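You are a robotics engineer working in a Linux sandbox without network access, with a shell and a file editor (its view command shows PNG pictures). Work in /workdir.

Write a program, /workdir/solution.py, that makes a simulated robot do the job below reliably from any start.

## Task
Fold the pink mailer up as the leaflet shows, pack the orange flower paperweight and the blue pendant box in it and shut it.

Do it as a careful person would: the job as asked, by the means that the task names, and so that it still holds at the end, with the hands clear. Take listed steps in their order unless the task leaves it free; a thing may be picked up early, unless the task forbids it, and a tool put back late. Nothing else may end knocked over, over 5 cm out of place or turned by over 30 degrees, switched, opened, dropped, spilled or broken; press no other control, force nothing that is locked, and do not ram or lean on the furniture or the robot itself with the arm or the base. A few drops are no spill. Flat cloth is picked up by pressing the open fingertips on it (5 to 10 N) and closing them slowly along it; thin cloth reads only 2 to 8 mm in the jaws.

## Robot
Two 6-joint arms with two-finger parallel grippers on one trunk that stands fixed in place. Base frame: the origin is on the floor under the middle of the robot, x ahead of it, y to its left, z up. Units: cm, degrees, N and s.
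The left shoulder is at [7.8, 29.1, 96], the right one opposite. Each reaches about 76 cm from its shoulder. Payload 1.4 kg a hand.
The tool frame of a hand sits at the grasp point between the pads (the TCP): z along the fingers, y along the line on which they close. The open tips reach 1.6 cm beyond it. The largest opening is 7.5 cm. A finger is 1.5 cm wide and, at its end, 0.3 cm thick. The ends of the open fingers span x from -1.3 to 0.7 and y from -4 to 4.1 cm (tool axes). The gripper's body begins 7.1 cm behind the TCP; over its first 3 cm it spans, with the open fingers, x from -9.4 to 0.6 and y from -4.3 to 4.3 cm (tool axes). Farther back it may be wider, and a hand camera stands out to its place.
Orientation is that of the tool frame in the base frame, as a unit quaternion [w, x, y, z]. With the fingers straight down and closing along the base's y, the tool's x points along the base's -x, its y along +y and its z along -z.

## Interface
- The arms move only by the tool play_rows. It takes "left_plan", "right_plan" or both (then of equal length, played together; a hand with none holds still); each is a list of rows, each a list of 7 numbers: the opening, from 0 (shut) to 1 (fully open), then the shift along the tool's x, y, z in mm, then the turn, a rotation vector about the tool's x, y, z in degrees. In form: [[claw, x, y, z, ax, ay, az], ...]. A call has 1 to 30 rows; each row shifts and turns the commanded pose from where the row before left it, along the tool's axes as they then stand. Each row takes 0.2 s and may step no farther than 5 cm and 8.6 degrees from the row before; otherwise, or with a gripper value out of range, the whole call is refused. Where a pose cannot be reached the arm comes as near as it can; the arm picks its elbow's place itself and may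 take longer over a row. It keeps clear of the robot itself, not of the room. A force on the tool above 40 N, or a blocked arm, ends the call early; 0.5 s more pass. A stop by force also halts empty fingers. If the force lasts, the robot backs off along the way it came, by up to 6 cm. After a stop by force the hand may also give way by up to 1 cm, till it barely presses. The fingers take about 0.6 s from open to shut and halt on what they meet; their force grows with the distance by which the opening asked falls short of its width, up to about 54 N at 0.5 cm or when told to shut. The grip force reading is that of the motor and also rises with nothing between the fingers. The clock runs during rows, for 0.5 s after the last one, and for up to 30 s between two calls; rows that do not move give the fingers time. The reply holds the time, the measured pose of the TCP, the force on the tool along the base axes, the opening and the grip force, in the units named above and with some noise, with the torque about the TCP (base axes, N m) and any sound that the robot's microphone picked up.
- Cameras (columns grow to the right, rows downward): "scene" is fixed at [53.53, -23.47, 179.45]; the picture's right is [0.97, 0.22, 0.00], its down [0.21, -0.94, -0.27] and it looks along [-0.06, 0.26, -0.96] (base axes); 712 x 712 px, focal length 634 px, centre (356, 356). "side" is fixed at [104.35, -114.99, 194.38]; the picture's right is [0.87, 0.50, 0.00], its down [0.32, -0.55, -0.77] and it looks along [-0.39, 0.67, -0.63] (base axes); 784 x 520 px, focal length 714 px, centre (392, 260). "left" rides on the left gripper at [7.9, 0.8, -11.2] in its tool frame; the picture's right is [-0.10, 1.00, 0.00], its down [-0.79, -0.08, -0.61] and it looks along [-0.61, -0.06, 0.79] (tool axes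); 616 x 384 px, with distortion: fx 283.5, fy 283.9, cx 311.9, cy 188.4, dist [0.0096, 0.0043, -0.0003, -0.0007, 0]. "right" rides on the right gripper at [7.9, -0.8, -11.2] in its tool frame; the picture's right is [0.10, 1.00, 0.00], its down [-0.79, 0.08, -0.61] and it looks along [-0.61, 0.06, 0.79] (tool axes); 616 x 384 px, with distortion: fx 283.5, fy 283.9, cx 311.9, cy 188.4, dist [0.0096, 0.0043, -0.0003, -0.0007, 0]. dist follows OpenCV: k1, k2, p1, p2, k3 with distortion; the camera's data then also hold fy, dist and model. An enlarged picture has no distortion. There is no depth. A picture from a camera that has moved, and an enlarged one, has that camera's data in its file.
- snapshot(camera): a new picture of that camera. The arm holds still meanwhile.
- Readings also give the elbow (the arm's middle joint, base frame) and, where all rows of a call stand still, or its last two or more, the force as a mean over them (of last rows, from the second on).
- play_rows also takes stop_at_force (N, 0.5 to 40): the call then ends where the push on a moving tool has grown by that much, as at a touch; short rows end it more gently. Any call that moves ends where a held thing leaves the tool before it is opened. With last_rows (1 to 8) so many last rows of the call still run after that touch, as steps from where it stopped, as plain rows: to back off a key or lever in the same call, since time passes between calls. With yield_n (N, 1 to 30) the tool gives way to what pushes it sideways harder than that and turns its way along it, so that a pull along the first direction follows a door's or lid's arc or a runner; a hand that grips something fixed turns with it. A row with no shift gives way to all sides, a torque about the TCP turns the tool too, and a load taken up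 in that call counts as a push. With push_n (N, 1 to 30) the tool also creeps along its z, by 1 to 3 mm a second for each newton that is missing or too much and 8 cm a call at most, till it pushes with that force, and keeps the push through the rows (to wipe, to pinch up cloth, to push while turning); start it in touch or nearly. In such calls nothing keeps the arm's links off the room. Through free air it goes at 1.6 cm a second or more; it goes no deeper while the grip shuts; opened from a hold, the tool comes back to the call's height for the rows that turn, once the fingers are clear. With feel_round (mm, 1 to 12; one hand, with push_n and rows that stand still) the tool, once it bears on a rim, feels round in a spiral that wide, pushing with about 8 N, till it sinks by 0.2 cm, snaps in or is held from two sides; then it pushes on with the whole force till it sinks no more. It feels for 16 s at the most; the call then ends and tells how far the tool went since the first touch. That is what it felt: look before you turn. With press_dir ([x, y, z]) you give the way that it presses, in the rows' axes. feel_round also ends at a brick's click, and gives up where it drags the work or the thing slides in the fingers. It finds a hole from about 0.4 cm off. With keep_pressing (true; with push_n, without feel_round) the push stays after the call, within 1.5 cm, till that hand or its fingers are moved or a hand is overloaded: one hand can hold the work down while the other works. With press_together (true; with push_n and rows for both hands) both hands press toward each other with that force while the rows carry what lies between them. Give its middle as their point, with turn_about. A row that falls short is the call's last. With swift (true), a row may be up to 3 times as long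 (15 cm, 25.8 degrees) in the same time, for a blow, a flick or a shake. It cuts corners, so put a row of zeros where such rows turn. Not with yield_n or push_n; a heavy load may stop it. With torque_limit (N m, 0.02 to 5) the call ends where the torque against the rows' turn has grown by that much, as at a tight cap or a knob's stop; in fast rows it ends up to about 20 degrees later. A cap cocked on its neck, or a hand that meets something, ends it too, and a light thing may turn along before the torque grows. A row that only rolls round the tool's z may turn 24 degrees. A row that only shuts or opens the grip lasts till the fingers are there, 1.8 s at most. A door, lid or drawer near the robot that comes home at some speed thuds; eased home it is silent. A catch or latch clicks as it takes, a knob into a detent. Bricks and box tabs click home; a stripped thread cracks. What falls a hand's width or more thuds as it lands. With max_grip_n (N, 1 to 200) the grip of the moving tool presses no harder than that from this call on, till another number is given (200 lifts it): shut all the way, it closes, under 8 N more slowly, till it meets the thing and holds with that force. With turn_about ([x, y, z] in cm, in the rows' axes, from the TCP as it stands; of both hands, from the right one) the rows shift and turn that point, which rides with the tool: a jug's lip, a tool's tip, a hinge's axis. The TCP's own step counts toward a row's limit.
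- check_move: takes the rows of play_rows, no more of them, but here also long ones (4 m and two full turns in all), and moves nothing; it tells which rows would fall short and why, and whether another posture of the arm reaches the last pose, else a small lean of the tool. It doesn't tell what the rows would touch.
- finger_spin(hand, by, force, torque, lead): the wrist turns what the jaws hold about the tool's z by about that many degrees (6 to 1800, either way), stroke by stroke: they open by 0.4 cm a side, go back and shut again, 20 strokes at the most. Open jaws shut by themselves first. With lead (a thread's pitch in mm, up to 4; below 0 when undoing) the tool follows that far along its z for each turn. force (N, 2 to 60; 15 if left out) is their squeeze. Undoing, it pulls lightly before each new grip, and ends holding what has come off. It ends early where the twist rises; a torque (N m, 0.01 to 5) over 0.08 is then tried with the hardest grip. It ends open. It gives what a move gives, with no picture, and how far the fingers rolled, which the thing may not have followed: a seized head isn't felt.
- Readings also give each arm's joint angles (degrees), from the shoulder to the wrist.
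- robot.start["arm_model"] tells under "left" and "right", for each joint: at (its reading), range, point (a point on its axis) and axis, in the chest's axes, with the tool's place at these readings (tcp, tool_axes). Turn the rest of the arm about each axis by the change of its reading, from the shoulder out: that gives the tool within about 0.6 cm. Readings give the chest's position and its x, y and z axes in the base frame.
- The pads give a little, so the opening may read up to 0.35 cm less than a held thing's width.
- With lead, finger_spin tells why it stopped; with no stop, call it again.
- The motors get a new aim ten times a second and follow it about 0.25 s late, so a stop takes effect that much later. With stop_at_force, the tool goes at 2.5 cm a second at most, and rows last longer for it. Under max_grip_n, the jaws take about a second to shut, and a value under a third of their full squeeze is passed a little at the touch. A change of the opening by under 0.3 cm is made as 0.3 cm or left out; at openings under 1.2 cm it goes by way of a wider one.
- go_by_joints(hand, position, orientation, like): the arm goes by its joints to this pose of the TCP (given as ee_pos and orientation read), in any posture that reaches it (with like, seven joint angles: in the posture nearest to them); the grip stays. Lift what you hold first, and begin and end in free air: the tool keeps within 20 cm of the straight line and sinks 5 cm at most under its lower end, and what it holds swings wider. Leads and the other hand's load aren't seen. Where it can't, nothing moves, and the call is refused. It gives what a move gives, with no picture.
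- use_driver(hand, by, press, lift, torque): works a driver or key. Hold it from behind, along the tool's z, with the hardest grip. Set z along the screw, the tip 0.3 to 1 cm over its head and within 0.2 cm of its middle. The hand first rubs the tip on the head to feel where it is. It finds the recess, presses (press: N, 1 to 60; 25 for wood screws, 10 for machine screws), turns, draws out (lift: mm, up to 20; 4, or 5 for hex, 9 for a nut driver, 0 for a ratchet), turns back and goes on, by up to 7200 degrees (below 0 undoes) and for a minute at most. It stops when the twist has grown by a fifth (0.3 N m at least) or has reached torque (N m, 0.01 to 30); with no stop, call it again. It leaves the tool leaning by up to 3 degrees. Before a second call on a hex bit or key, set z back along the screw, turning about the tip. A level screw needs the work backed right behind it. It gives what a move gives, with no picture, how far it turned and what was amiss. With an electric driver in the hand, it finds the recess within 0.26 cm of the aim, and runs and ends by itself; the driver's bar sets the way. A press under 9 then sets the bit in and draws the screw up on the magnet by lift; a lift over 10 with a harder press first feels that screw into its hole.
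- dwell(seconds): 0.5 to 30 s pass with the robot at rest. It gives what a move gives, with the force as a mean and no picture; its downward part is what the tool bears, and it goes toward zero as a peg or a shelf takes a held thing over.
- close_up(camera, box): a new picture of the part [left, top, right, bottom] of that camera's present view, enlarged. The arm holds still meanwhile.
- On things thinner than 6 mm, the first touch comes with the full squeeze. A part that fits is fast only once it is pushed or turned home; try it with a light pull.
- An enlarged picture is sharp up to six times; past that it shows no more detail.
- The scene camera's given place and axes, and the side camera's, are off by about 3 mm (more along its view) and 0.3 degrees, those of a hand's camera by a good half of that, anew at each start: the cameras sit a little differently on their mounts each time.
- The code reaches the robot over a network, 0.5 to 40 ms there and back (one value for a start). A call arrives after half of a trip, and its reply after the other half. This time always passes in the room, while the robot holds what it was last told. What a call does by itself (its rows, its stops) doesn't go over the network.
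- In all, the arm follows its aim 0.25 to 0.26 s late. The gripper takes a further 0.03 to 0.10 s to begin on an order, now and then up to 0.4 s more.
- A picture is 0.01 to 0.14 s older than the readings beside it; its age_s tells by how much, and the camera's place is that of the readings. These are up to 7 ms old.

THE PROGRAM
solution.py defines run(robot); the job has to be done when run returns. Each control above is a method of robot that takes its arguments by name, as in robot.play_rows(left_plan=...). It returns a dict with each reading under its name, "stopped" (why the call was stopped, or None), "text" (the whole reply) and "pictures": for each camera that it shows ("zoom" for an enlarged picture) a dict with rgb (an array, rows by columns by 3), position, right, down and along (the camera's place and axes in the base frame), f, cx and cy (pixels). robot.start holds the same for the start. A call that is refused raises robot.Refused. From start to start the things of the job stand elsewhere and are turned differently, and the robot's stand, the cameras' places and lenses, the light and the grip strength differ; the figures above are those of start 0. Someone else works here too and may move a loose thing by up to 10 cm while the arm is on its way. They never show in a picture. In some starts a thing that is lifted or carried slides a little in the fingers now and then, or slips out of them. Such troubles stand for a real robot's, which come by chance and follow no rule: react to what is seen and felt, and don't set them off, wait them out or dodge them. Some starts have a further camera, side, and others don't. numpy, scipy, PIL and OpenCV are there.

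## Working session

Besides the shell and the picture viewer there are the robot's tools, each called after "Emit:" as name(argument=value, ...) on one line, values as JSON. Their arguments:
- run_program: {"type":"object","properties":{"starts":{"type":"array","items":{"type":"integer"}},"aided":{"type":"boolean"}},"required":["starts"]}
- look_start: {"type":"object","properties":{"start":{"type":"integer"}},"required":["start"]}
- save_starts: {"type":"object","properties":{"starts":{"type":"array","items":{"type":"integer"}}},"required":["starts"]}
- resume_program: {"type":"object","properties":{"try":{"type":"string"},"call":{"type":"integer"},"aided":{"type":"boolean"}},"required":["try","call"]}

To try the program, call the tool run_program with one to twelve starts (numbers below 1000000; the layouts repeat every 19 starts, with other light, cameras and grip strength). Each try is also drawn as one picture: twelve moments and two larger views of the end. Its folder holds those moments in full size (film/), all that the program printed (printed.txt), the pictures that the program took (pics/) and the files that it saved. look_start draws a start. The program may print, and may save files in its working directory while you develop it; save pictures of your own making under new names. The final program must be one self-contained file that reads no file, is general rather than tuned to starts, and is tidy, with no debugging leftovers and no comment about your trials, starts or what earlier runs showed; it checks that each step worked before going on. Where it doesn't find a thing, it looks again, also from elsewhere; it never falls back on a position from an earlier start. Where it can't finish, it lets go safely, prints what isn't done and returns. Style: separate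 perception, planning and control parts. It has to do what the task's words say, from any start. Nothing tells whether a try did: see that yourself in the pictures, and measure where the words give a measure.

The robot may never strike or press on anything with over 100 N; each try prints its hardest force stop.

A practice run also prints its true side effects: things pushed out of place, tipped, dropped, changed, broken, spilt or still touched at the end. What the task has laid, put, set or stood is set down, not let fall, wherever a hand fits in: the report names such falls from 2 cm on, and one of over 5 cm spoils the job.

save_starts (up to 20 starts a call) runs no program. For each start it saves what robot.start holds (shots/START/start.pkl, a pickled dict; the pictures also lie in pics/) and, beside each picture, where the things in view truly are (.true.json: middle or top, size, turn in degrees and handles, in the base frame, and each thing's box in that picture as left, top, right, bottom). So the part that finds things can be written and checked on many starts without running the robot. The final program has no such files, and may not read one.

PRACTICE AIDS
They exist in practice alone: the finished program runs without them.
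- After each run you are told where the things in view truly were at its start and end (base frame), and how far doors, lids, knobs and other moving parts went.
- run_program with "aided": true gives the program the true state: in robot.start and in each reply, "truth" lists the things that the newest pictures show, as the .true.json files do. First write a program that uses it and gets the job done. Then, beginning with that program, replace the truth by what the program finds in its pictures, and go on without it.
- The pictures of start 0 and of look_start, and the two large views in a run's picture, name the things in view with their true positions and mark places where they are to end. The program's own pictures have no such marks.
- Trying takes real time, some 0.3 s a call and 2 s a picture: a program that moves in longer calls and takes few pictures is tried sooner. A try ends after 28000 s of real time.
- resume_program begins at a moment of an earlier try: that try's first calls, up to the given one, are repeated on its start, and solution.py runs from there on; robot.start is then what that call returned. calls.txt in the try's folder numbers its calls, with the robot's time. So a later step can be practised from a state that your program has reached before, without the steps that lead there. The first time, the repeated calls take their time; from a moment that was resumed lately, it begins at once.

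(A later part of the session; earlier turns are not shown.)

```bash
cd /workdir && cat src/g_job.py
```

```text
# ============================================================================ the job

SWINGS = (-25, 30)  # outward and inward


class Job:
    """Looks, chooses the next step, has it done, and looks again."""

    def __init__(self, robot):
        self.hands = Hands(robot)
        self.eyes, self.scene = self.hands.eyes, None
        self.board, self.items, self.packed = None, {}, False

    @property
    def mailer(self):
        return self.scene.mailer

    def stages(self):
        return [
            ("find the things", self.get_ready),
            ("free the blank", self.free_blank),
            ("fold up the front wall", lambda: self.work_through(front_wall_step)),
            ("fold up the back wall", lambda: self.work_through(back_wall_step)),
            ("fold in the ears", lambda: self.work_through(ear_step)),
            ("roll in the sides", lambda: self.work_through(lambda folds, tries: side_step(folds, tries, self.hands.locked))),
            ("pack the paperweight and the pendant box", self.pack),
            ("fold in the lid's wings", lambda: self.work_through(wing_step)),
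            ("tuck the lid in", lambda: self.work_through(lid_step)),
        ]

    # ---------------------------------------------------------------- looking

    def level(self, point):
        """The height of what would carry an item at a place."""
        on_board = self.board and self.board.block().distance(np.r_[point[:2], TABLE]) < 0.3
        return TABLE + (BOARD_HEIGHT if on_board else CARD if self.in_tray(point) else 0)

    def in_tray(self, point):
        return (np.abs((point - self.mailer.origin) @ self.mailer.axes)[:2] < [WALL_U, HALF_DEPTH]).all()

    def spot(self, view, name):
        rim = np.array([self.mailer.at(u, v, 5.3) for u, v in product((-7.7, 7.7), (-4.9, 4.9))])
        return find_item(view, name, self.level, rim)

    def note_item(self, item):
        if item and (not self.scene.table or self.scene.table.distance(item.foot) < 0):
            self.items[item.name] = item
            self.scene.things[item.name] = item.block()
            return item
        return None

    def note_loose_things(self, view):
        """Takes in whatever a view from above shows of the leaflet, the board and the items."""
        if leaflet := find_leaflet(view, self.mailer):
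            self.scene.things["leaflet"] = leaflet
        self.board = find_board(view, self.board)
        if self.board:
            self.scene.things["board"] = self.board.block()
        for name in SEATS:
            self.note_item(self.spot(view, name))

    def note_furniture(self, view):
        if leaflet := find_leaflet(view, self.mailer) or self.scene.things.get("leaflet"):
            corner, axes = find_table(view, leaflet, self.mailer.origin)
            self.scene.things.update(leaflet=leaflet, wall=Block((-TABLE_WIDTH - 30, -10, 0), (-TABLE_WIDTH, 80, 120), corner, axes))
            self.scene.table = Block((-TABLE_WIDTH, 0, -99), (0, 60, 99), corner, axes)

    def swing_arms(self, angle):
        """Swings the resting arms about their shoulders, those that have room for it."""
        posture = REST + [angle, 0, 0, 0, 0, 0]
        for hand in SIDE:
            room = self.scene.clearance(arm_balls(hand, posture, FULL_GAP), other=self.hands.arms[OTHER[hand]].balls())
            if angle == 0 or room > 2 and (self.scene.table or angle > 0):
                with suppress(Stuck):
                    self.hands.travel(self.scene, hand, Pose(*forward(hand, posture), FULL_GAP))

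    def views_from_above(self):
        """Views of the whole table, with the arms at rest and then swung either way."""
        for angle in (0, *SWINGS):
            self.swing_arms(angle)
            yield self.eyes.view("scene")

    def views_from_aside(self):
        """Views from the resting hands, tilted up to see the back of the table, and set right by the mailer in them."""
        for hand, tilt in product(("right", "left"), (-22, -8)):
            self.hands.rest(self.scene)
            tip, R = forward(hand, REST)
            with suppress(Stuck):
                self.hands.travel(self.scene, hand, Pose(tip, R @ turn(Y, tilt), FULL_GAP))
            yield aimed(self.eyes.view(hand), self.mailer, 3, (5, 4, 3, 2, 1))

    def views_of(self, points):
        """Ever more views of some places, and then of the whole table."""
        for point in points:
            yield self.eyes.view("scene", point, 16)
            for hand in SIDE:
                plan = plan_viewpoint(self.scene, hand, point, 30)
                if plan.cost < FAIR:
                    with suppress(Stuck):
                        self.hands.travel(self.scene, hand, plan.poses[0])
                    view = self.eyes.view(hand)
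                    self.hands.rest(self.scene)
                    yield view
        yield from self.views_from_above()

    def locate(self, name, near=None):
        """Looks for an item, near a place, on the board and in the mailer, till it is seen."""
        points = [near, self.board and self.board.foot, self.mailer.origin]
        for view in self.views_of(point for point in points if point is not None):
            if self.note_item(self.spot(view, name)):
                self.hands.rest(self.scene)
                return self.items[name]
        self.hands.rest(self.scene)
        raise Stuck(f"the {name} isn't to be seen")

    def survey(self):
        """Finds everything from above, or else from aside."""
        for view in self.views_from_above():
            self.scene.mailer = fit_place(view, search_mailer(view, self.mailer, range(-180, 180, 4)))
            self.note_furniture(view)
            self.note_loose_things(view)
            if self.scene.table and self.board and len(self.items) == len(SEATS) and agreement(view, self.mailer, 0.5)[0] > 0.4:
                return
        if not self.scene.table:
            leaflet = next(filter(None, (find_leaflet(aside, self.mailer) for aside in self.views_from_aside())), None)
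            if not leaflet:
                raise Stuck("the table and the leaflet aren't to be seen")
            self.scene.things["leaflet"] = leaflet
            self.note_furniture(view)

    def calibrate(self):
        """Looks at the flat blank with each hand's camera in several postures, and learns where the hands truly are."""
        for _ in range(3):
            self.hands.rest(self.scene)
            self.scene.mailer = self.find_mailer(self.eyes.view_of(self.mailer))[0]
            shots = [("scene", self.eyes.as_given("scene", self.mailer.at(0, 6), 27))]
            for hand in SIDE:
                for pose in plan_tour(self.scene, hand):
                    with suppress(Stuck):
                        self.hands.travel(self.scene, hand, pose)
                        self.hands.wait(0.5)
                        shots.append((hand, self.eyes.as_given(hand)))
                self.hands.rest(self.scene)
            if self.eyes.in_place(self.mailer) and np.median(self.eyes.calibrate(self.mailer, shots)) > 0.6:
                self.scene.misreadings = {hand: arm.misreading for hand, arm in self.hands.arms.items()}
                return
        raise Stuck("the hands' cameras don't agree on where the mailer lies")

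    def get_ready(self):
        self.scene = Scene(Mailer((40, 0), -90), {})
        self.survey()
        self.calibrate()
        for name in SEATS.keys() - self.items.keys():
            with suppress(Stuck):
                self.locate(name)
        self.look()

    def find_mailer(self, view):
        """The mailer's place as a view from above shows it, and that view; a new one if it has been moved out of it."""
        mailer = fit_place(view, self.mailer)
        if agreement(view, mailer)[0] > 0.6:
            return mailer, view
        whole = self.eyes.view("scene")
        found = fit_place(whole, search_mailer(whole, self.mailer, range(-100, 101, 4)))
        again = self.eyes.view_of(found)
        return max((mailer, view), (fit_place(again, found), again), key=lambda pair: agreement(pair[1], pair[0])[0])

    def look(self, doubtful=()):
        """Takes the arms out of the way and sees how the mailer lies and is folded, and where the items are."""
        self.hands.rest(self.scene)
        mailer, above = self.find_mailer(self.eyes.view_of(self.mailer))
        others = [self.eyes.view_of(mailer, hand) for hand in SIDE]
        for angle in SWINGS:
            if any(all(is_covered(view, mailer, panel) for view in (above, *others[2:])) for panel in doubtful):
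                self.swing_arms(angle)
                others.append(self.eyes.view_of(mailer))
        self.hands.rest(self.scene)
        self.scene.mailer = fit_mailer(above, others, mailer, doubtful)
        if not self.packed:
            self.note_loose_things(self.eyes.view("scene"))

    # ---------------------------------------------------------------- folding

    def free_blank(self):
        """Slides the blank from under the leaflet's stand, if that rests on it."""
        for _ in range(4):
            if self.scene.things["leaflet"].distance(rim_points(self.mailer, slice(None))[0] + 0.5 * Z).min() > 0.3:
                return
            self.attempt(Step("pull the blank from under the leaflet", plan_pull_out, "pull_out", {}, None))

    def move_mailer(self, goal):
        """Takes the mailer toward a place, leg by leg, as long as that gets it nearer."""
        setbacks = 0
        while (left := stride(self.mailer.place, goal)) > 2 and setbacks < 3:
            plan = plan_move(self.scene, goal)
            if plan.cost > RISKY:
                return
            (self.hands.drag if plan.hold_poses else self.hands.shift)(self.scene, plan)
            self.scene.mailer = self.mailer.put(plan.end)
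            self.look()
            setbacks += stride(self.mailer.place, goal) > left - 1

    def make_room(self, planner, favourite, elsewhere=False):
        """A plan for a step, for which the mailer is first moved if it has to be, or if the step keeps failing where it is."""
        plan = planner(self.scene)
        for again in (False, True):
            if favourite is not None and (plan.cost > (FAIR if again else EASY) or elsewhere and not again):
                self.move_mailer(find_place(self.scene, planner, favourite, elsewhere and not again))
                plan = planner(self.scene)
        if plan.cost > RISKY:
            raise Stuck("the arms can't get at it")
        return plan

    def attempt(self, step, elsewhere=False):
        try:
            plan = self.make_room(step.planner, step.place, elsewhere)
            getattr(self.hands, step.skill)(self.scene, plan)
            self.scene.mailer = self.mailer.folded(step.folds)
        except Stuck as trouble:
            print(f"Trying to {step.name}: {trouble}")
            self.hands.release(self.scene)
        self.look(step.folds)

    def work_through(self, next_step):
        """Takes steps, each chosen by the folds as they are seen, till none is left."""
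        tries = Counter()
        while step := next_step(self.mailer.folds, tries):
            if tries[step.name] == 6:
                raise Stuck(f"failed to {step.name}")
            self.hands.failures = tries[step.name]
            self.attempt(step, tries[step.name] in (2, 4))
            tries[step.name] += 1

    # ---------------------------------------------------------------- packing

    def is_packed(self, item):
        return all(self.in_tray(corner) for corner in item.corners())

    def next_carry(self, loose):
        """The plan that brings an item into the tray, or first to a place from which that is easier."""
        def planner(scene):
            plan = cheapest(plan_packing(scene, item) for item in loose)
            return plan if plan.cost < EASY else cheapest([plan, plan_parking(scene, plan.item)])

        return self.make_room(planner, TRAY_PLACE)

    def pack(self):
        """Carries the items into the tray till both are seen lying in it."""
        places = {name: self.items[name].foot if name in self.items else None for name in SEATS}
        self.hands.failures = 0
        for _ in range(12):
            items = [self.locate(name, place) for name, place in places.items()]
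            places = {item.name: item.foot for item in items}
            loose = [item for item in items if not self.is_packed(item)]
            if not loose:
                self.packed = True
                for name in SEATS:
                    del self.scene.things[name]
                return
            try:
                plan = self.next_carry(loose)
                self.hands.carry(self.scene, plan, self.spot)
                places[plan.item.name] = plan.foot
                del self.scene.things[plan.item.name]
                self.hands.failures = 0
            except Stuck as trouble:
                print(f"Trying to pack: {trouble}")
                self.hands.failures += 1
                self.hands.release(self.scene)
            self.look()
        raise Stuck("failed to pack " + " and ".join(item.name for item in loose))


def run(robot):
    job = Job(robot)
    stages = job.stages()
    for done, (_, stage) in enumerate(stages):
        try:
            stage()
        except Stuck as trouble:
            job.hands.release(job.scene)
            job.hands.rest(job.scene)
            print(f"Stopped: {trouble}. Not done: " + "; ".join(name for name, _ in stages[done:]) + ".")
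            return
    print("The mailer is folded, packed and shut.")
```

```bash
cd /workdir && cat src/e_steps.py
```

```text
# ============================================================================ planning: ways to touch and hold

FRONT, BACK, LID, TUCK = "front wall", "back wall", "lid", "tuck flap"
BOTH_FINGERS, FLARE = np.r_[FINGER_BALLS, FINGER_BALLS * [1, -1, 1, 1]], 30


def angle_between(a, b):
    return np.degrees(np.arccos(np.clip((a * b).sum(-1), -1, 1)))


def beyond(x, limit, width):
    return (np.maximum(x - limit, 0) / width) ** 2


def rise(R, way):
    """The angle by which a hand, from its tips to its wrist, runs along a way."""
    return 90 - angle_between(-R[..., 2], way)


def wedge(R, way):
    """The same for whichever of the fingers' two edges runs along it less: the straight one, or the one that flares."""
    return np.minimum(rise(R, way), 90 - angle_between(-R[..., 2] * cos(FLARE) - R[..., 0] * sin(FLARE), way) + 4)


def whichever(R):
    return np.zeros(len(R))


def upright(width):
    return lambda R: (angle_between(-R[..., 2], Z) / width) ** 2


def with_jaws(closing, pointing):
    """Both attitudes in which the jaws close along one way and point along another."""
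    return np.array([np.c_[np.cross(y, pointing), y, pointing] for y in (closing, -closing)])


def swung(attitudes, axis, angles):
    return (turn(axis, np.array(angles))[:, None] @ attitudes).reshape(-1, 3, 3)


PRESS_GAP, PINCH_GAP = 5.0, 3.4
LEVEL_JAWS = swung(swung(FINGERS_DOWN, Y, range(-56, 57, 8)), Z, range(0, 360, 15))


def on_face(point, normal, gap=0.0):
    return lambda R: point + normal * (gap + tip_reach(R, normal))[..., None]


def outward(panel):
    """+1 for a panel of the right side, -1 for one of the left."""
    return 1 if panel.startswith("right") else -1


def side_flap(side):
    return side + " outer wall", side + " wall top", side + " inner wall"


def pushing(mailer, panel, u, v, also=()):
    """The station at which shut fingertips push on a panel's outer face."""
    origin, axes = mailer.frames()[panel]
    point, normal, sides = mailer.on(panel, u, v), -axes[:, 2], PANEL_SIDES[panel]

    def stand_off(R):
        local = (point + BOTH_FINGERS[:, :3] @ transpose(R) - origin) @ axes
        beside = np.maximum((local[..., :2] @ sides[:, :2].T + sides[:, 2]).max(-1), 0)
        bulge = BOTH_FINGERS[:, 3] ** 2 - beside**2
        return np.maximum(tip_reach(R, normal), np.where(bulge > 0, np.sqrt(np.abs(bulge)) + local[..., 2], -9).max(-1))

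    def liking(R):
        return ((stand_off(R) - tip_reach(R, normal)) / 0.9) ** 2 + beyond(-rise(R, normal), -8, 25) + upright(55)(R)

    place = lambda R: point + normal * (CARD / 2 + stand_off(R))[..., None]
    return Station(place, liking, mailer=mailer, touching=(panel, *also))


def round_the_edge(first, panel):
    """Stations that lead from beyond a panel's free edge to behind it."""
    axes = first.mailer.frames()[panel][1]
    behind, past = -1.1 * axes[:, 2], 2.5 * axes @ PANELS[panel][2]
    station = lambda shift, back, touching: Station(
        lambda R: first.place(R) + shift - back * R[..., 2], first.liking, mailer=first.mailer, touching=touching, steady=20, attitudes=first.attitudes)
    return [station(behind + past, 3, ()), station(behind + past, 0, ()), station(behind, 0, (panel,))]


def under_the_edge(mailer, panel, spots, liking, attitudes=None):
    """Stations that slide shut fingertips under a raised edge, clear of the table, on which they would jam."""
    return [Station(on_face(mailer.at(u, v), Z, height), liking, touching=(panel,), steady=20, attitudes=attitudes)
            for (u, v), height in zip(spots, (2.5, 0.5, 0.5))]


class Hold:
    """A way for the helping hand to keep the mailer in place: it presses with a force, or pinches."""

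    def __init__(self, stations, attitudes=None, press=3.0, pinch=0.0, thickness=CARD):
        self.stations, self.attitudes, self.press, self.pinch, self.thickness = stations, attitudes, press, pinch, thickness


def pressing_base(mailer, spots, states, front=-HALF_DEPTH):
    """The holds that press on the base, behind a line, with both tips of the open jaws, so that it can't turn either."""
    holds = []
    for u, v in spots:
        fits = lambda R, v=v: beyond(np.abs(R[..., 1] @ mailer.way(0, PRESS_GAP / 2)), v - front, 0.15)
        above = Station(on_face(mailer.at(u, v, 2.5), Z, CARD), lambda R, fits=fits: upright(38)(R) + fits(R), PRESS_GAP, touching=("base",))
        down = [Station(on_face(mailer.at(u, v), Z, CARD), upright(38 * len(states)), PRESS_GAP, state, ("base",), steady=30) for state in states]
        holds.append(Hold([above, *down], mailer.axes @ LEVEL_JAWS, press=19))
    return holds


def pinching(mailer, panel, spots, states, press=3.0):
    normal, pointing = mailer.facing(panel), -mailer.frames()[panel][1] @ PANELS[panel][2]
    attitudes = swung(with_jaws(normal, pointing), normal, range(-60, 61, 10))
    holds, touching = [], (panel,)
    for spot in spots:
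        point = mailer.on(panel, *spot)
        stations = [Station(point - 4.5 * pointing, upright(30), PINCH_GAP, mailer),
                    Station(point, whichever, PINCH_GAP, mailer, touching, steady=30)]
        stations += [Station(point, whichever, CARD, state, touching, steady=30) for state in states]
        holds.append(Hold(stations, attitudes, press, pinch=25))
    return holds


def holding_blank(mailer, s, states):
    """The holds that keep the blank down from its right (+1) or left side, once the front wall stands."""
    return pressing_base(mailer, [(s * u, 0) for u in (1, 4)], states) + pinching(mailer, FRONT, [(s * u, -8.2) for u in (3, 5.5, -3)], states, 9)


def pinching_side(mailer, side, states):
    """The holds that pinch a finished side wall from above."""
    across, touching, holds = mailer.way(1, 0), (*side_flap(side), side + " front ear", side + " back ear"), []
    attitudes = swung(with_jaws(across, -Z), across, range(-30, 61, 5))
    for v in (-1.5, 1):
        point = mailer.at(outward(side) * 8.45, v, 3.2)
        stations = [Station(point + 4.5 * Z, upright(40), PINCH_GAP + 0.5, mailer),
                    Station(point, whichever, PINCH_GAP + 0.5, mailer, touching, steady=30)]
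        stations += [Station(point, whichever, 1, state, touching, steady=30) for state in states]
        holds.append(Hold(stations, attitudes, press=8, pinch=15, thickness=1))
    return holds


class Plan:
    """The poses of the working hand for one step, and of the helping hand if there is one."""

    def __init__(self, cost, hand, poses, hold=None, hold_poses=None):
        self.cost, self.hand, self.poses, self.hold, self.hold_poses = cost, hand, poses, hold, hold_poses


RESTING = {hand: arm_balls(hand, REST, 0) for hand in SIDE}


def plan_alone(scene, hand, stations, attitudes=None):
    cost, poses, _ = Course(scene, hand, stations, attitudes).best(RESTING[OTHER[hand]], REST)
    return Plan(cost, hand, poses)


def plan_with_help(scene, hand, stations, holds, attitudes=None):
    work = Course(scene, hand, stations, attitudes)
    cost, poses, free = work.best()
    plans = [Plan(cost + 300, hand, poses)]
    push = max((station.strain[:3] * [1, 1, 0] for station in stations), key=np.linalg.norm)
    for rank, hold in enumerate(holds):
        if cost + rank + 3 < min(cheapest(plans).cost, RISKY):
            *first, last = hold.stations
            pressing = [last.straining(force - hold.press * Z * (not last.load.any())) for force in (0 * push, -push)]
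            helper = Course(scene, OTHER[hand], first + pressing, hold.attitudes)
            balls = helper.best(free[::max(1, len(free) // 4)], REST)[2]
            work_cost, poses, balls = work.best(balls[-2:], REST)
            hold_cost, hold_poses, _ = helper.best(balls, REST)
            plans.append(Plan(work_cost + hold_cost + rank, hand, poses, hold, hold_poses[:-1]))
    return cheapest(plans)


def cheapest(plans):
    return min(plans, key=lambda plan: plan.cost)


# ============================================================================ planning: the steps

SPRING_BACK = 0.6  # the share of a fold that stays
STRADDLE_GAP, STRADDLE_PRESS = 7.4, 25
PROPPED = 85  # the back wall's angle at which its ear fits under a side wall's top, and its wing is clear of it
CREASED, ROLLED = (52, 55, 36), (90, 80, 100)  # the folds of a side flap
TABLE_FRICTION = 0.3
FREE_EDGES = {FRONT: [(3, -10.37), (-3, -10.37)], "inner wall": [(19.88, -2.4), (19.88, 2.4)], "back ear": [(13.22, 7.3)]}


def plan_lift_edge(scene, panel, roll):
    """One fingertip stands behind a flat panel's crease, the other at its edge; the hand then rolls over the first."""
    mailer = scene.mailer
    out = mailer.axes @ PANELS[panel][2]
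    along = np.cross(out, Z)
    attitudes = swung(with_jaws(out, -Z), out, range(-30, 31, 6))
    plans = []
    for u, v in FREE_EDGES[panel.replace("left ", "").replace("right ", "")]:
        foot = mailer.at(u * PANELS[panel][2][0] or u, v, CARD) - out * (STRADDLE_GAP - 0.8)

        def place(height, foot=foot):
            return lambda R: foot + R[..., 1] * np.sign(R[..., 1] @ out)[..., None] * STRADDLE_GAP / 2 + Z * (height + 0.55 * np.abs(R[..., 2, :1]))

        stations = [Station(place(height), lambda R: (R[..., 2, 0] / 0.3) ** 2, STRADDLE_GAP, touching=tuple(PANELS), steady=60, turned=turn(along, angle))
                    for height, angle in ((2.5, -2.5), (0, -2.5), (0, roll / 2), (0, roll), (3, roll))]
        down = -STRADDLE_PRESS * Z
        stations[1:4] = [station.straining(np.r_[down, share * np.cross(-out * STRADDLE_GAP / 2, down)]) for station, share in zip(stations[1:4], (0.5, 0.9, 0.8))]
        for hand in SIDE:
            plans.append(plan_alone(scene, hand, stations, attitudes))
            plans[-1].foot, plans[-1].along, plans[-1].roll = foot, along, roll
    return cheapest(plans)


def fold_angles(start, top, step):
    return np.linspace(start, top, int(np.ceil((top - start) / step)) + 1)


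def as_sweep(plan, mailer, panel, angles, force, limits):
    """Marks a plan as one whose last poses push a panel through these angles: with that force at first, and up to the limits."""
    plan.panel, plan.angles, plan.force = panel, angles, force
    plan.pushes = [limit * mailer.folded({panel: angle}).facing(panel) for angle, limit in zip(angles, limits)]
    return plan


def plan_front_wall(scene, top):
    mailer = scene.mailer
    out, start = mailer.way(0, -1), mailer.folds[FRONT]
    angles = np.r_[fold_angles(start + 10, 125, 23), fold_angles(125, top, 12)[1:]]
    low = lambda R: beyond(-wedge(R, out), -38, 5) + upright(60)(R) + (R[..., 0] @ out / 0.6) ** 2
    plans = []
    for hand, s in SIDE.items():
        u, stations = -2.7 * s, []
        for angle in angles:
            state = mailer.folded({FRONT: angle})
            normal = -state.facing(FRONT)
            way, least = (out, 14) if angle < 100 else (normal, 12)
            liking = low if angle < 35 else lambda R, way=way, least=least: beyond(-wedge(R, way), -least, 8) + upright(50)(R)
            seen = state.folded({FRONT: angle + 25}) if angle < 100 else state
            spot = state.on(FRONT, u, -np.interp(angle, [30, 60, 115, 145], [9.3, 8.8, 8.8, 9.2]))
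            station = Station(on_face(spot, normal, CARD / 2), liking, mailer=seen, touching=(FRONT,))
            stations.append(station.straining(-normal * np.interp(angle, [130, 150], [7.5, 14])))
        entry = under_the_edge(mailer, FRONT, [(u, -12.5), (u, -11.8), (u, -9.4)], low)
        if start > 40:
            entry = round_the_edge(pushing(mailer, FRONT, u, -9.3), FRONT)
        holds = pressing_base(mailer, [(s * a, 2.8) for a in (-0.5, 1.5, 3.5)], [mailer, mailer.folded({FRONT: top})], front=0.9)
        plans.append(plan_with_help(scene, hand, entry + stations, holds))
    return as_sweep(cheapest(plans), mailer, FRONT, angles, 3, np.interp(angles, [90, 125], [6, 16]))


def about_back_crease(mailer, angle):
    return turn(mailer.way(1, 0), angle - mailer.folds[BACK])


def ear_stroke(mailer, ear, top):
    """Stations at which the open jaws slide onto an ear that is a little raised, and turn the back wall up by it."""
    s, slant = outward(ear), 48
    held, wall = mailer.folded({ear: slant}), mailer.frames()[BACK][1]
    gap = np.clip((4.73 * sin(min(mailer.folds[ear], slant)) + 0.8) / cos(slant), 2.6, 4.5)
    depth = (0.2 + gap / 2 * cos(slant)) / sin(slant)
    grip = lambda state: state.on(ear, s * (EAR_U + depth), 7.4)
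    normal, touching, out = held.facing(ear), (ear, BACK), wall @ [s, 0, 0]
    attitudes = swung(with_jaws(normal, -held.frames()[ear][1] @ [s, 0, 0]), normal, range(-50, 51, 5))
    stations = [Station(grip(held) + shift, whichever, gap, state, touching, steady=steady, attitudes=attitudes)
                for shift, state, steady in ((4.3 * out + 2.5 * wall[:, 2], mailer, 0), (3.9 * out, mailer, 50), (0, held, 50))]
    for angle in fold_angles(mailer.folds[BACK], top, 16)[1:]:
        state = held.folded({BACK: angle})
        stations.append(Station(grip(state), upright(120), CARD, state, touching, -3 * Z, 50, about_back_crease(mailer, angle), attitudes))
    return stations


def plan_back_wall(scene, ear, top=88):
    """The wrist needs two strokes for it; the base is held all the while, since it would tip up between them."""
    states = [scene.mailer] + [scene.mailer.folded({BACK: 21, ear: 26})] * int(scene.mailer.folds[BACK] < 14)
    strokes = [ear_stroke(state, ear, angle) for state, angle in zip(states, (52, top)[-len(states):])]
    stations = sum(strokes, [])
    holds = holding_blank(scene.mailer, -outward(ear), [station.mailer for station in stations[::3] + stations[-1:]])
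    plan = plan_with_help(scene, ear.split()[0], stations, holds)
    plan.strokes = list(zip(states, (plan.poses[:len(strokes[0])], plan.poses[len(strokes[0]):])))
    plan.cost += 3 * (88 - top)
    return cheapest([plan, plan_back_wall(scene, ear, top - 8)]) if plan.cost > FAIR and plan.hold and top == 88 else plan


def plan_ear(scene, ear, top):
    mailer, s, is_front = scene.mailer, outward(ear), "front" in ear
    if is_front:  # the ear would jam on the base if its wall tipped inward
        mailer = mailer.folded({FRONT: 86})
        holds = pinching(mailer, FRONT, [(-s * u, -8.2) for u in (3, 5.5)], [mailer])
    else:
        holds = holding_blank(mailer, -s, [mailer])
    angles = np.r_[mailer.folds[ear], fold_angles(mailer.folds[ear] + 10, top, 27)]
    wall = mailer.folds[PANELS[ear][0]]
    first = np.clip((1.1 + 1.9 * cos(wall)) / max(sin(wall), 0.1), 2.4, 4)  # keeps the fingertips off the table
    heights = np.interp(angles, [0, 60, 150], [first, 2.4, 1.6])
    stations = [pushing(mailer.folded({ear: angle}), ear, s * min(13 - 0.4 * height, 12), (-1 if is_front else 1) * (HALF_DEPTH + height))
                for angle, height in zip(angles, heights)]
    strained = [station.straining(3.5 * station.mailer.facing(ear)) for station in stations[1:]]
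    plan = plan_with_help(scene, ear.split()[0], round_the_edge(stations[0], ear) + strained, holds)
    return as_sweep(plan, mailer, ear, angles[1:], 1, np.full(len(angles) - 1, 9))


def propping(mailer, ear, states):
    """The hold that pinches a folded back ear and turns the back wall upright by it."""
    mailer, s, start = mailer.folded({ear: 90}), outward(ear), mailer.folds[BACK]
    grip = lambda angle: mailer.folded({BACK: angle}).on(ear, s * 11.1, 7.6)
    touching, across = (ear, ear.replace("back", "front")), mailer.way(1, 0)
    stations = [Station(lambda R: grip(start) - 4.5 * R[..., 2], whichever, 3, mailer, touching), Station(grip(start), whichever, 3, mailer, touching, steady=50)]
    steps = [(angle, force, mailer.folded({BACK: angle})) for angle, force in zip(np.linspace(start, PROPPED, 4)[1:], (6, 11, 13))]
    for angle, force, state in steps + [(PROPPED, 13, state) for state in states]:
        stations.append(Station(grip(angle), whichever, CARD, state, touching, -force * Z, 50, about_back_crease(mailer, angle)))
    return Hold(stations, swung(with_jaws(across, -Z), across, range(-20, 31, 4)), press=2, pinch=28)


def crease_top_stations(mailer, side):
    """Shut fingers raise a side flap from under its edge, and end lying across the top of its outer wall."""
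    s, (outer, top, inner), v = outward(side), side_flap(side), -1
    out = mailer.way(s, 0)
    touching = (outer, top, inner, side + " front ear", side + " back ear")
    leaning = lambda lean: swung(swung(with_jaws(out, -Z), np.cross(Z, out), [lean]), Z, range(-36, 37, 6))
    liking = lambda R: (R[..., 0] @ out / 0.4) ** 2
    station = lambda place, lean, state: Station(place, liking, 0, state, touching, steady=3, attitudes=leaning(lean))
    stations = [station(mailer.at(s * u, v, height), 42, mailer) for u, height in ((21.3, 2.7), (21, 0.7), (18.6, 0.7))]
    for folds, reach, lean in (((12, 8, 36), 2.8, 45), ((32, 8, 38), 2.7, 55), ((55, 8, 36), 2.6, 65), ((78, 7, 33), 2.6, 75), ((90, 10, 45), 2.4, 80), ((90, 12, 58), 2.2, 83)):
        state = mailer.folded(dict(zip((outer, top, inner), folds)))
        stations.append(station(on_face(state.on(inner, s * (INNER_U + reach), v), -state.facing(inner), CARD / 2), lean, state))
    stations.append(station(mailer.at(s * 7.1, v, 6.6), 83, mailer.folded({outer: 90, top: 17, inner: 75})).straining(-28 * Z - 9 * out))
    stations.append(station(mailer.at(s * 6.8, v, 5.9), 80, mailer.folded({outer: 90, top: 90, inner: 40})).straining(-26 * Z - 3 * out))
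    return stations


def roll_stations(mailer, side):
    """Open jaws take a creased side flap between them, stand its outer wall up and swing its inner wall down."""
    s, (outer, top, inner) = outward(side), side_flap(side)
    out = mailer.way(s, 0)
    touching = (outer, top, inner, side + " front ear", side + " back ear")
    forward_leans = swung(with_jaws(out, -Z), mailer.way(1, 0), range(0, 45, 3))
    inward = lambda tilt: Z * sin(tilt) - out * cos(tilt)

    def station(place, tilt, gap, state, load):
        attitudes = swung(forward_leans, np.cross(Z, out), [tilt])
        return Station(place, lambda R: (R[..., 2, 0] / 0.9) ** 2, gap, state, touching, load, 3, attitudes=attitudes)

    stations, start = [], mailer.folds[outer]
    for angle, reach, spare, force, tilt in ((start, 7.5, 0.9, 0, 38), (start, 3.8, 0.8, 0, 38), (start / 2 + 45, 3.8, 0, 2, 41), (90, 3.9, 0, 3.5, 44)):
        state = mailer.folded({outer: angle})
        outer_tip = state.on(outer, s * (WALL_U + reach), 0, -CARD / 2 - spare)
        stations.append(station(outer_tip + inward(tilt) * FULL_GAP / 2, tilt, FULL_GAP, state, force * state.facing(outer)))
    stations.append(station(outer_tip + inward(42) * 2.9, 42, 5.8, state, force * state.facing(outer)))
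    for swing, reach, tilt in ((88, 3.8, 32), (115, 3.7, 20), (135, 3.6, 10), (150, 3.5, 4), (163, 3.4, 0)):
        state = mailer.folded({outer: 90, top: 0.55 * swing, inner: 0.45 * swing})
        inner_tip = state.on(inner, s * (INNER_U + reach), 0, -CARD)
        gap = (WALL_U + CARD / 2 - (inner_tip - mailer.origin) @ out) / cos(tilt)
        stations.append(station(inner_tip - inward(tilt) * gap / 2, tilt, gap, state, -3 * out - 1.5 * Z))
    return stations + [station(mailer.at(s * 8.4, 0, 2.4), -5, 1.5, mailer.folded({outer: 90, top: 80, inner: 100}), -1.5 * out)]


def plan_side(scene, side):
    """Creases a side flap's top unless that is done, and rolls the flap in."""
    outer, top, inner = side_flap(side)
    s, mailer = outward(side), scene.mailer
    standing = mailer.folded({BACK: PROPPED + 2})
    first = crease_top_stations(standing, side) if mailer.folds[top] < 30 else []
    second = roll_stations(standing.folded(dict(zip(side_flap(side), CREASED))) if first else standing, side)
    second[0].steady = 0
    states = [second[k].mailer for k in (3, 6, 8)]
    propped = mailer.folds[OTHER[side] + " outer wall"] < 80
    holds = [propping(mailer, OTHER[side] + " back ear", states)] if propped else pinching_side(mailer, OTHER[side], states)
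    plan = plan_with_help(scene, side, first + second, holds)
    plan.propped = propped
    plan.creasing, plan.rolling, last = plan.poses[:len(first)], plan.poses[len(first):-1], plan.poses[-1]
    plan.rocking = [Pose(last.tip - mailer.way(s * shift, 0), turn(mailer.way(0, s), tilt) @ last.R, 0, last.load) for shift, tilt in ((0, 7), (0.4, -7))]
    return plan


def holding_tray(mailer, hand, states):
    """The holds by which a hand keeps the finished tray in place."""
    s = outward(hand)
    return pinching(mailer, FRONT, [(s * u, -8.2) for u in (3, -3, 5.5)], states) + pinching_side(mailer, hand, states)


def plan_turn(scene, hand, panel, spot, leans, top):
    """The jaws pinch a standing flap and turn it about its crease."""
    mailer = scene.mailer
    axes = mailer.frames()[panel][1]
    attitudes = swung(with_jaws(axes[:, 2], -axes @ PANELS[panel][2]), axes[:, 2], leans)
    point, touching = mailer.on(panel, *spot), (panel,)
    stations = [Station(lambda R: point - 4.5 * R[..., 2], whichever, 3.5, touching=touching), Station(point, whichever, 3.5, touching=touching, steady=50)]
    angles = fold_angles(mailer.folds[panel], top, 19)[1:]
    for state in [mailer.folded({panel: angle}) for angle in angles]:
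        stations.append(Station(state.on(panel, *spot), upright(150), CARD, state, touching, steady=50, turned=state.frames()[panel][1] @ axes.T))
    plan = plan_with_help(scene, hand, stations, holding_tray(mailer, OTHER[hand], [stations[-1].mailer]), attitudes)
    plan.panel, plan.angles = panel, angles
    return plan


def plan_turn_wing(scene, wing, top):
    s = outward(wing)
    return plan_turn(scene, wing.split()[0], wing, (s * (WING_U + 2.7), 16.3), s * np.arange(45, 81, 5), top)


def plan_turn_tuck_flap(scene, top):
    return cheapest(plan_turn(scene, hand, TUCK, (outward(hand) * 4.5, TUCK_V + 2.3), -outward(hand) * np.arange(0, 91, 10), top) for hand in SIDE)


def astride_lid(mailer, flap, stroke):
    """Stations at which one finger is behind the lid and the other before it, on a flap.

    The stroke lists (u, v, the lid's fold, the flap's fold, the fingers' room before and behind the lid, their push).
    """
    stations = []
    for u, v, lid, fold, ahead, behind, push in stroke:
        state, turned = mailer.folded({LID: lid, flap: fold}), turn(mailer.way(1, 0), lid - mailer.folds[LID])
        stations.append(Station(state.on(LID, u, v, (ahead - behind) / 2), upright(70), ahead + behind, state, (flap, LID, TUCK), push, 50, turned))
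    return stations


def along_lid(mailer, leans):
    axes = mailer.frames()[LID][1]
    return swung(with_jaws(axes[:, 2], -axes[:, 1]), axes[:, 2], leans)


def plan_squeeze_wing(scene, wing):
    """The jaws wipe a half folded wing toward the lid and shut on both."""
    mailer, s, hand = scene.mailer, outward(wing), wing.split()[0]
    inward, start = mailer.way(-s, 0), mailer.folds[wing]
    stations = astride_lid(mailer, wing, [(s * u, v, mailer.folds[LID], fold, ahead, behind, force * inward) for u, v, fold, ahead, behind, force in (
        (13.5, 18.5, start, 2.4, 1.6, 0), (12.2, 16.3, start, 2.4, 1.6, 0), (8.4, 16.3, 90, 2.4, 1.1, 3), (6.6, 16.3, 122, 2.6, 0.6, 3.5),
        (5.1, 16.3, 135, 2.7, 0.4, 3), (5.1, 16.3, 150, 2.1, 0.15, 1), (5.1, 16.3, 90, 5.2, 2.3, 0), (11, 22, 90, 5.2, 2.3, 0))])
    attitudes = along_lid(mailer, s * np.arange(-55, -14, 5))
    leading = np.maximum(-attitudes[..., 2] @ inward, -(attitudes[..., 2] * cos(40) + attitudes[..., 0] * sin(40)) @ inward)
    plan = plan_with_help(scene, hand, stations, holding_tray(mailer, OTHER[hand], [stations[3].mailer]), attitudes[leading < 0.1])
    plan.shut, plan.held = 5, 5
    return plan


def plan_squeeze_tuck_flap(scene, tipped=None):
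    """The jaws wipe the half folded tuck flap toward the lid and shut on both; then they may tip the lid forward."""
    mailer = scene.mailer
    lid = rest = mailer.folds[LID]
    along = -mailer.frames()[LID][1][:, 1]
    slanting = np.interp(mailer.folds[TUCK], (45, 70), (0.9, 2.3))  # keeps the finger from missing a steep flap's edge
    stroke = [(0, TUCK_V + above, lid, fold, ahead, behind, force * along) for above, fold, ahead, behind, force in (
        (5, mailer.folds[TUCK], slanting, 5.5 - slanting, 0), (1.8, 62, 2.3, 3.2, 2), (0.1, 92, 2.9, 2.6, 5), (-1.5, 118, 2.9, 2, 5),
        (-2.8, 130, 3.0, 0.6, 5), (-4, 136, 3.3, 0.3, 3), (-4, 136, 3.3, 0.2, 2))]
    if tipped:
        stroke += [(0, TUCK_V - 4, angle, 136, 3.3, 0.2, -3 * Z) for angle in np.linspace(lid, tipped, 5)[1:]]
        rest = max(SPRING_BACK * tipped, lid)
    held = len(stroke) - 1
    stroke += [(0, TUCK_V + above, rest, fold, ahead, behind, NO_LOAD) for above, fold, ahead, behind in (
        (-4, 136, 3.3, 0.2), (-3.3, 90, 5.4, 1.1), (2, 84, 5.4, 1.1))]
    plan = cheapest(plan_alone(scene, hand, astride_lid(mailer, TUCK, stroke), along_lid(mailer, range(-35, 36, 5))) for hand in SIDE)
    plan.shut, plan.held = 6, held
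    return plan


def plan_shut(scene):
    """One fingertip presses the lid down while the other keeps the tuck flap in, till that is behind the front wall."""
    mailer, across = scene.mailer, scene.mailer.way(1, 0)
    start, stations = mailer.folds[LID], []
    stroke = [(start, 0, 7.4, 5, 0), (start, 0, 7.4, 0, 0)]
    if start < 77:
        tucking = (50, 0, 7.4, 2), (50, 0, 5.5, 2), (51, 0, 4.3, 3), (52, 1, 3.3, 3), (64, 10, 3.4, 4), (77, 15, 3.6, 5)
        least_lean, least_gap = np.interp(start, (52, 64, 77), (0, 10, 15)), np.interp(start, (52, 77), (3.3, 3.6))
        stroke += [(angle, max(lean, least_lean), max(gap, least_gap), 0, force) for angle, lean, gap, force in tucking]
    for angle, lean, gap, above, force in stroke + [(82, 5, 4.6, 0, 5), (90, -3, 4.7, 0, 6), (90, -3, 7.4, 4, 0)]:
        state, turned = mailer.folded({LID: max(angle, start)}), turn(across, lean)
        place = state.on(LID, 0, TUCK_V - 3.7, -CARD / 2) + turned @ mailer.way(0, -gap / 2) + above * Z
        stations.append(Station(place, upright(70), gap, state, (LID, TUCK, FRONT), -force * Z, 50, turned))
    stations[-2] = stations[-2].straining(-13 * Z)
    attitudes = swung(with_jaws(mailer.way(0, 1), -Z), mailer.way(0, 1), range(-24, 25, 6))
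    return cheapest(plan_alone(scene, hand, stations, attitudes) for hand in SIDE)
```

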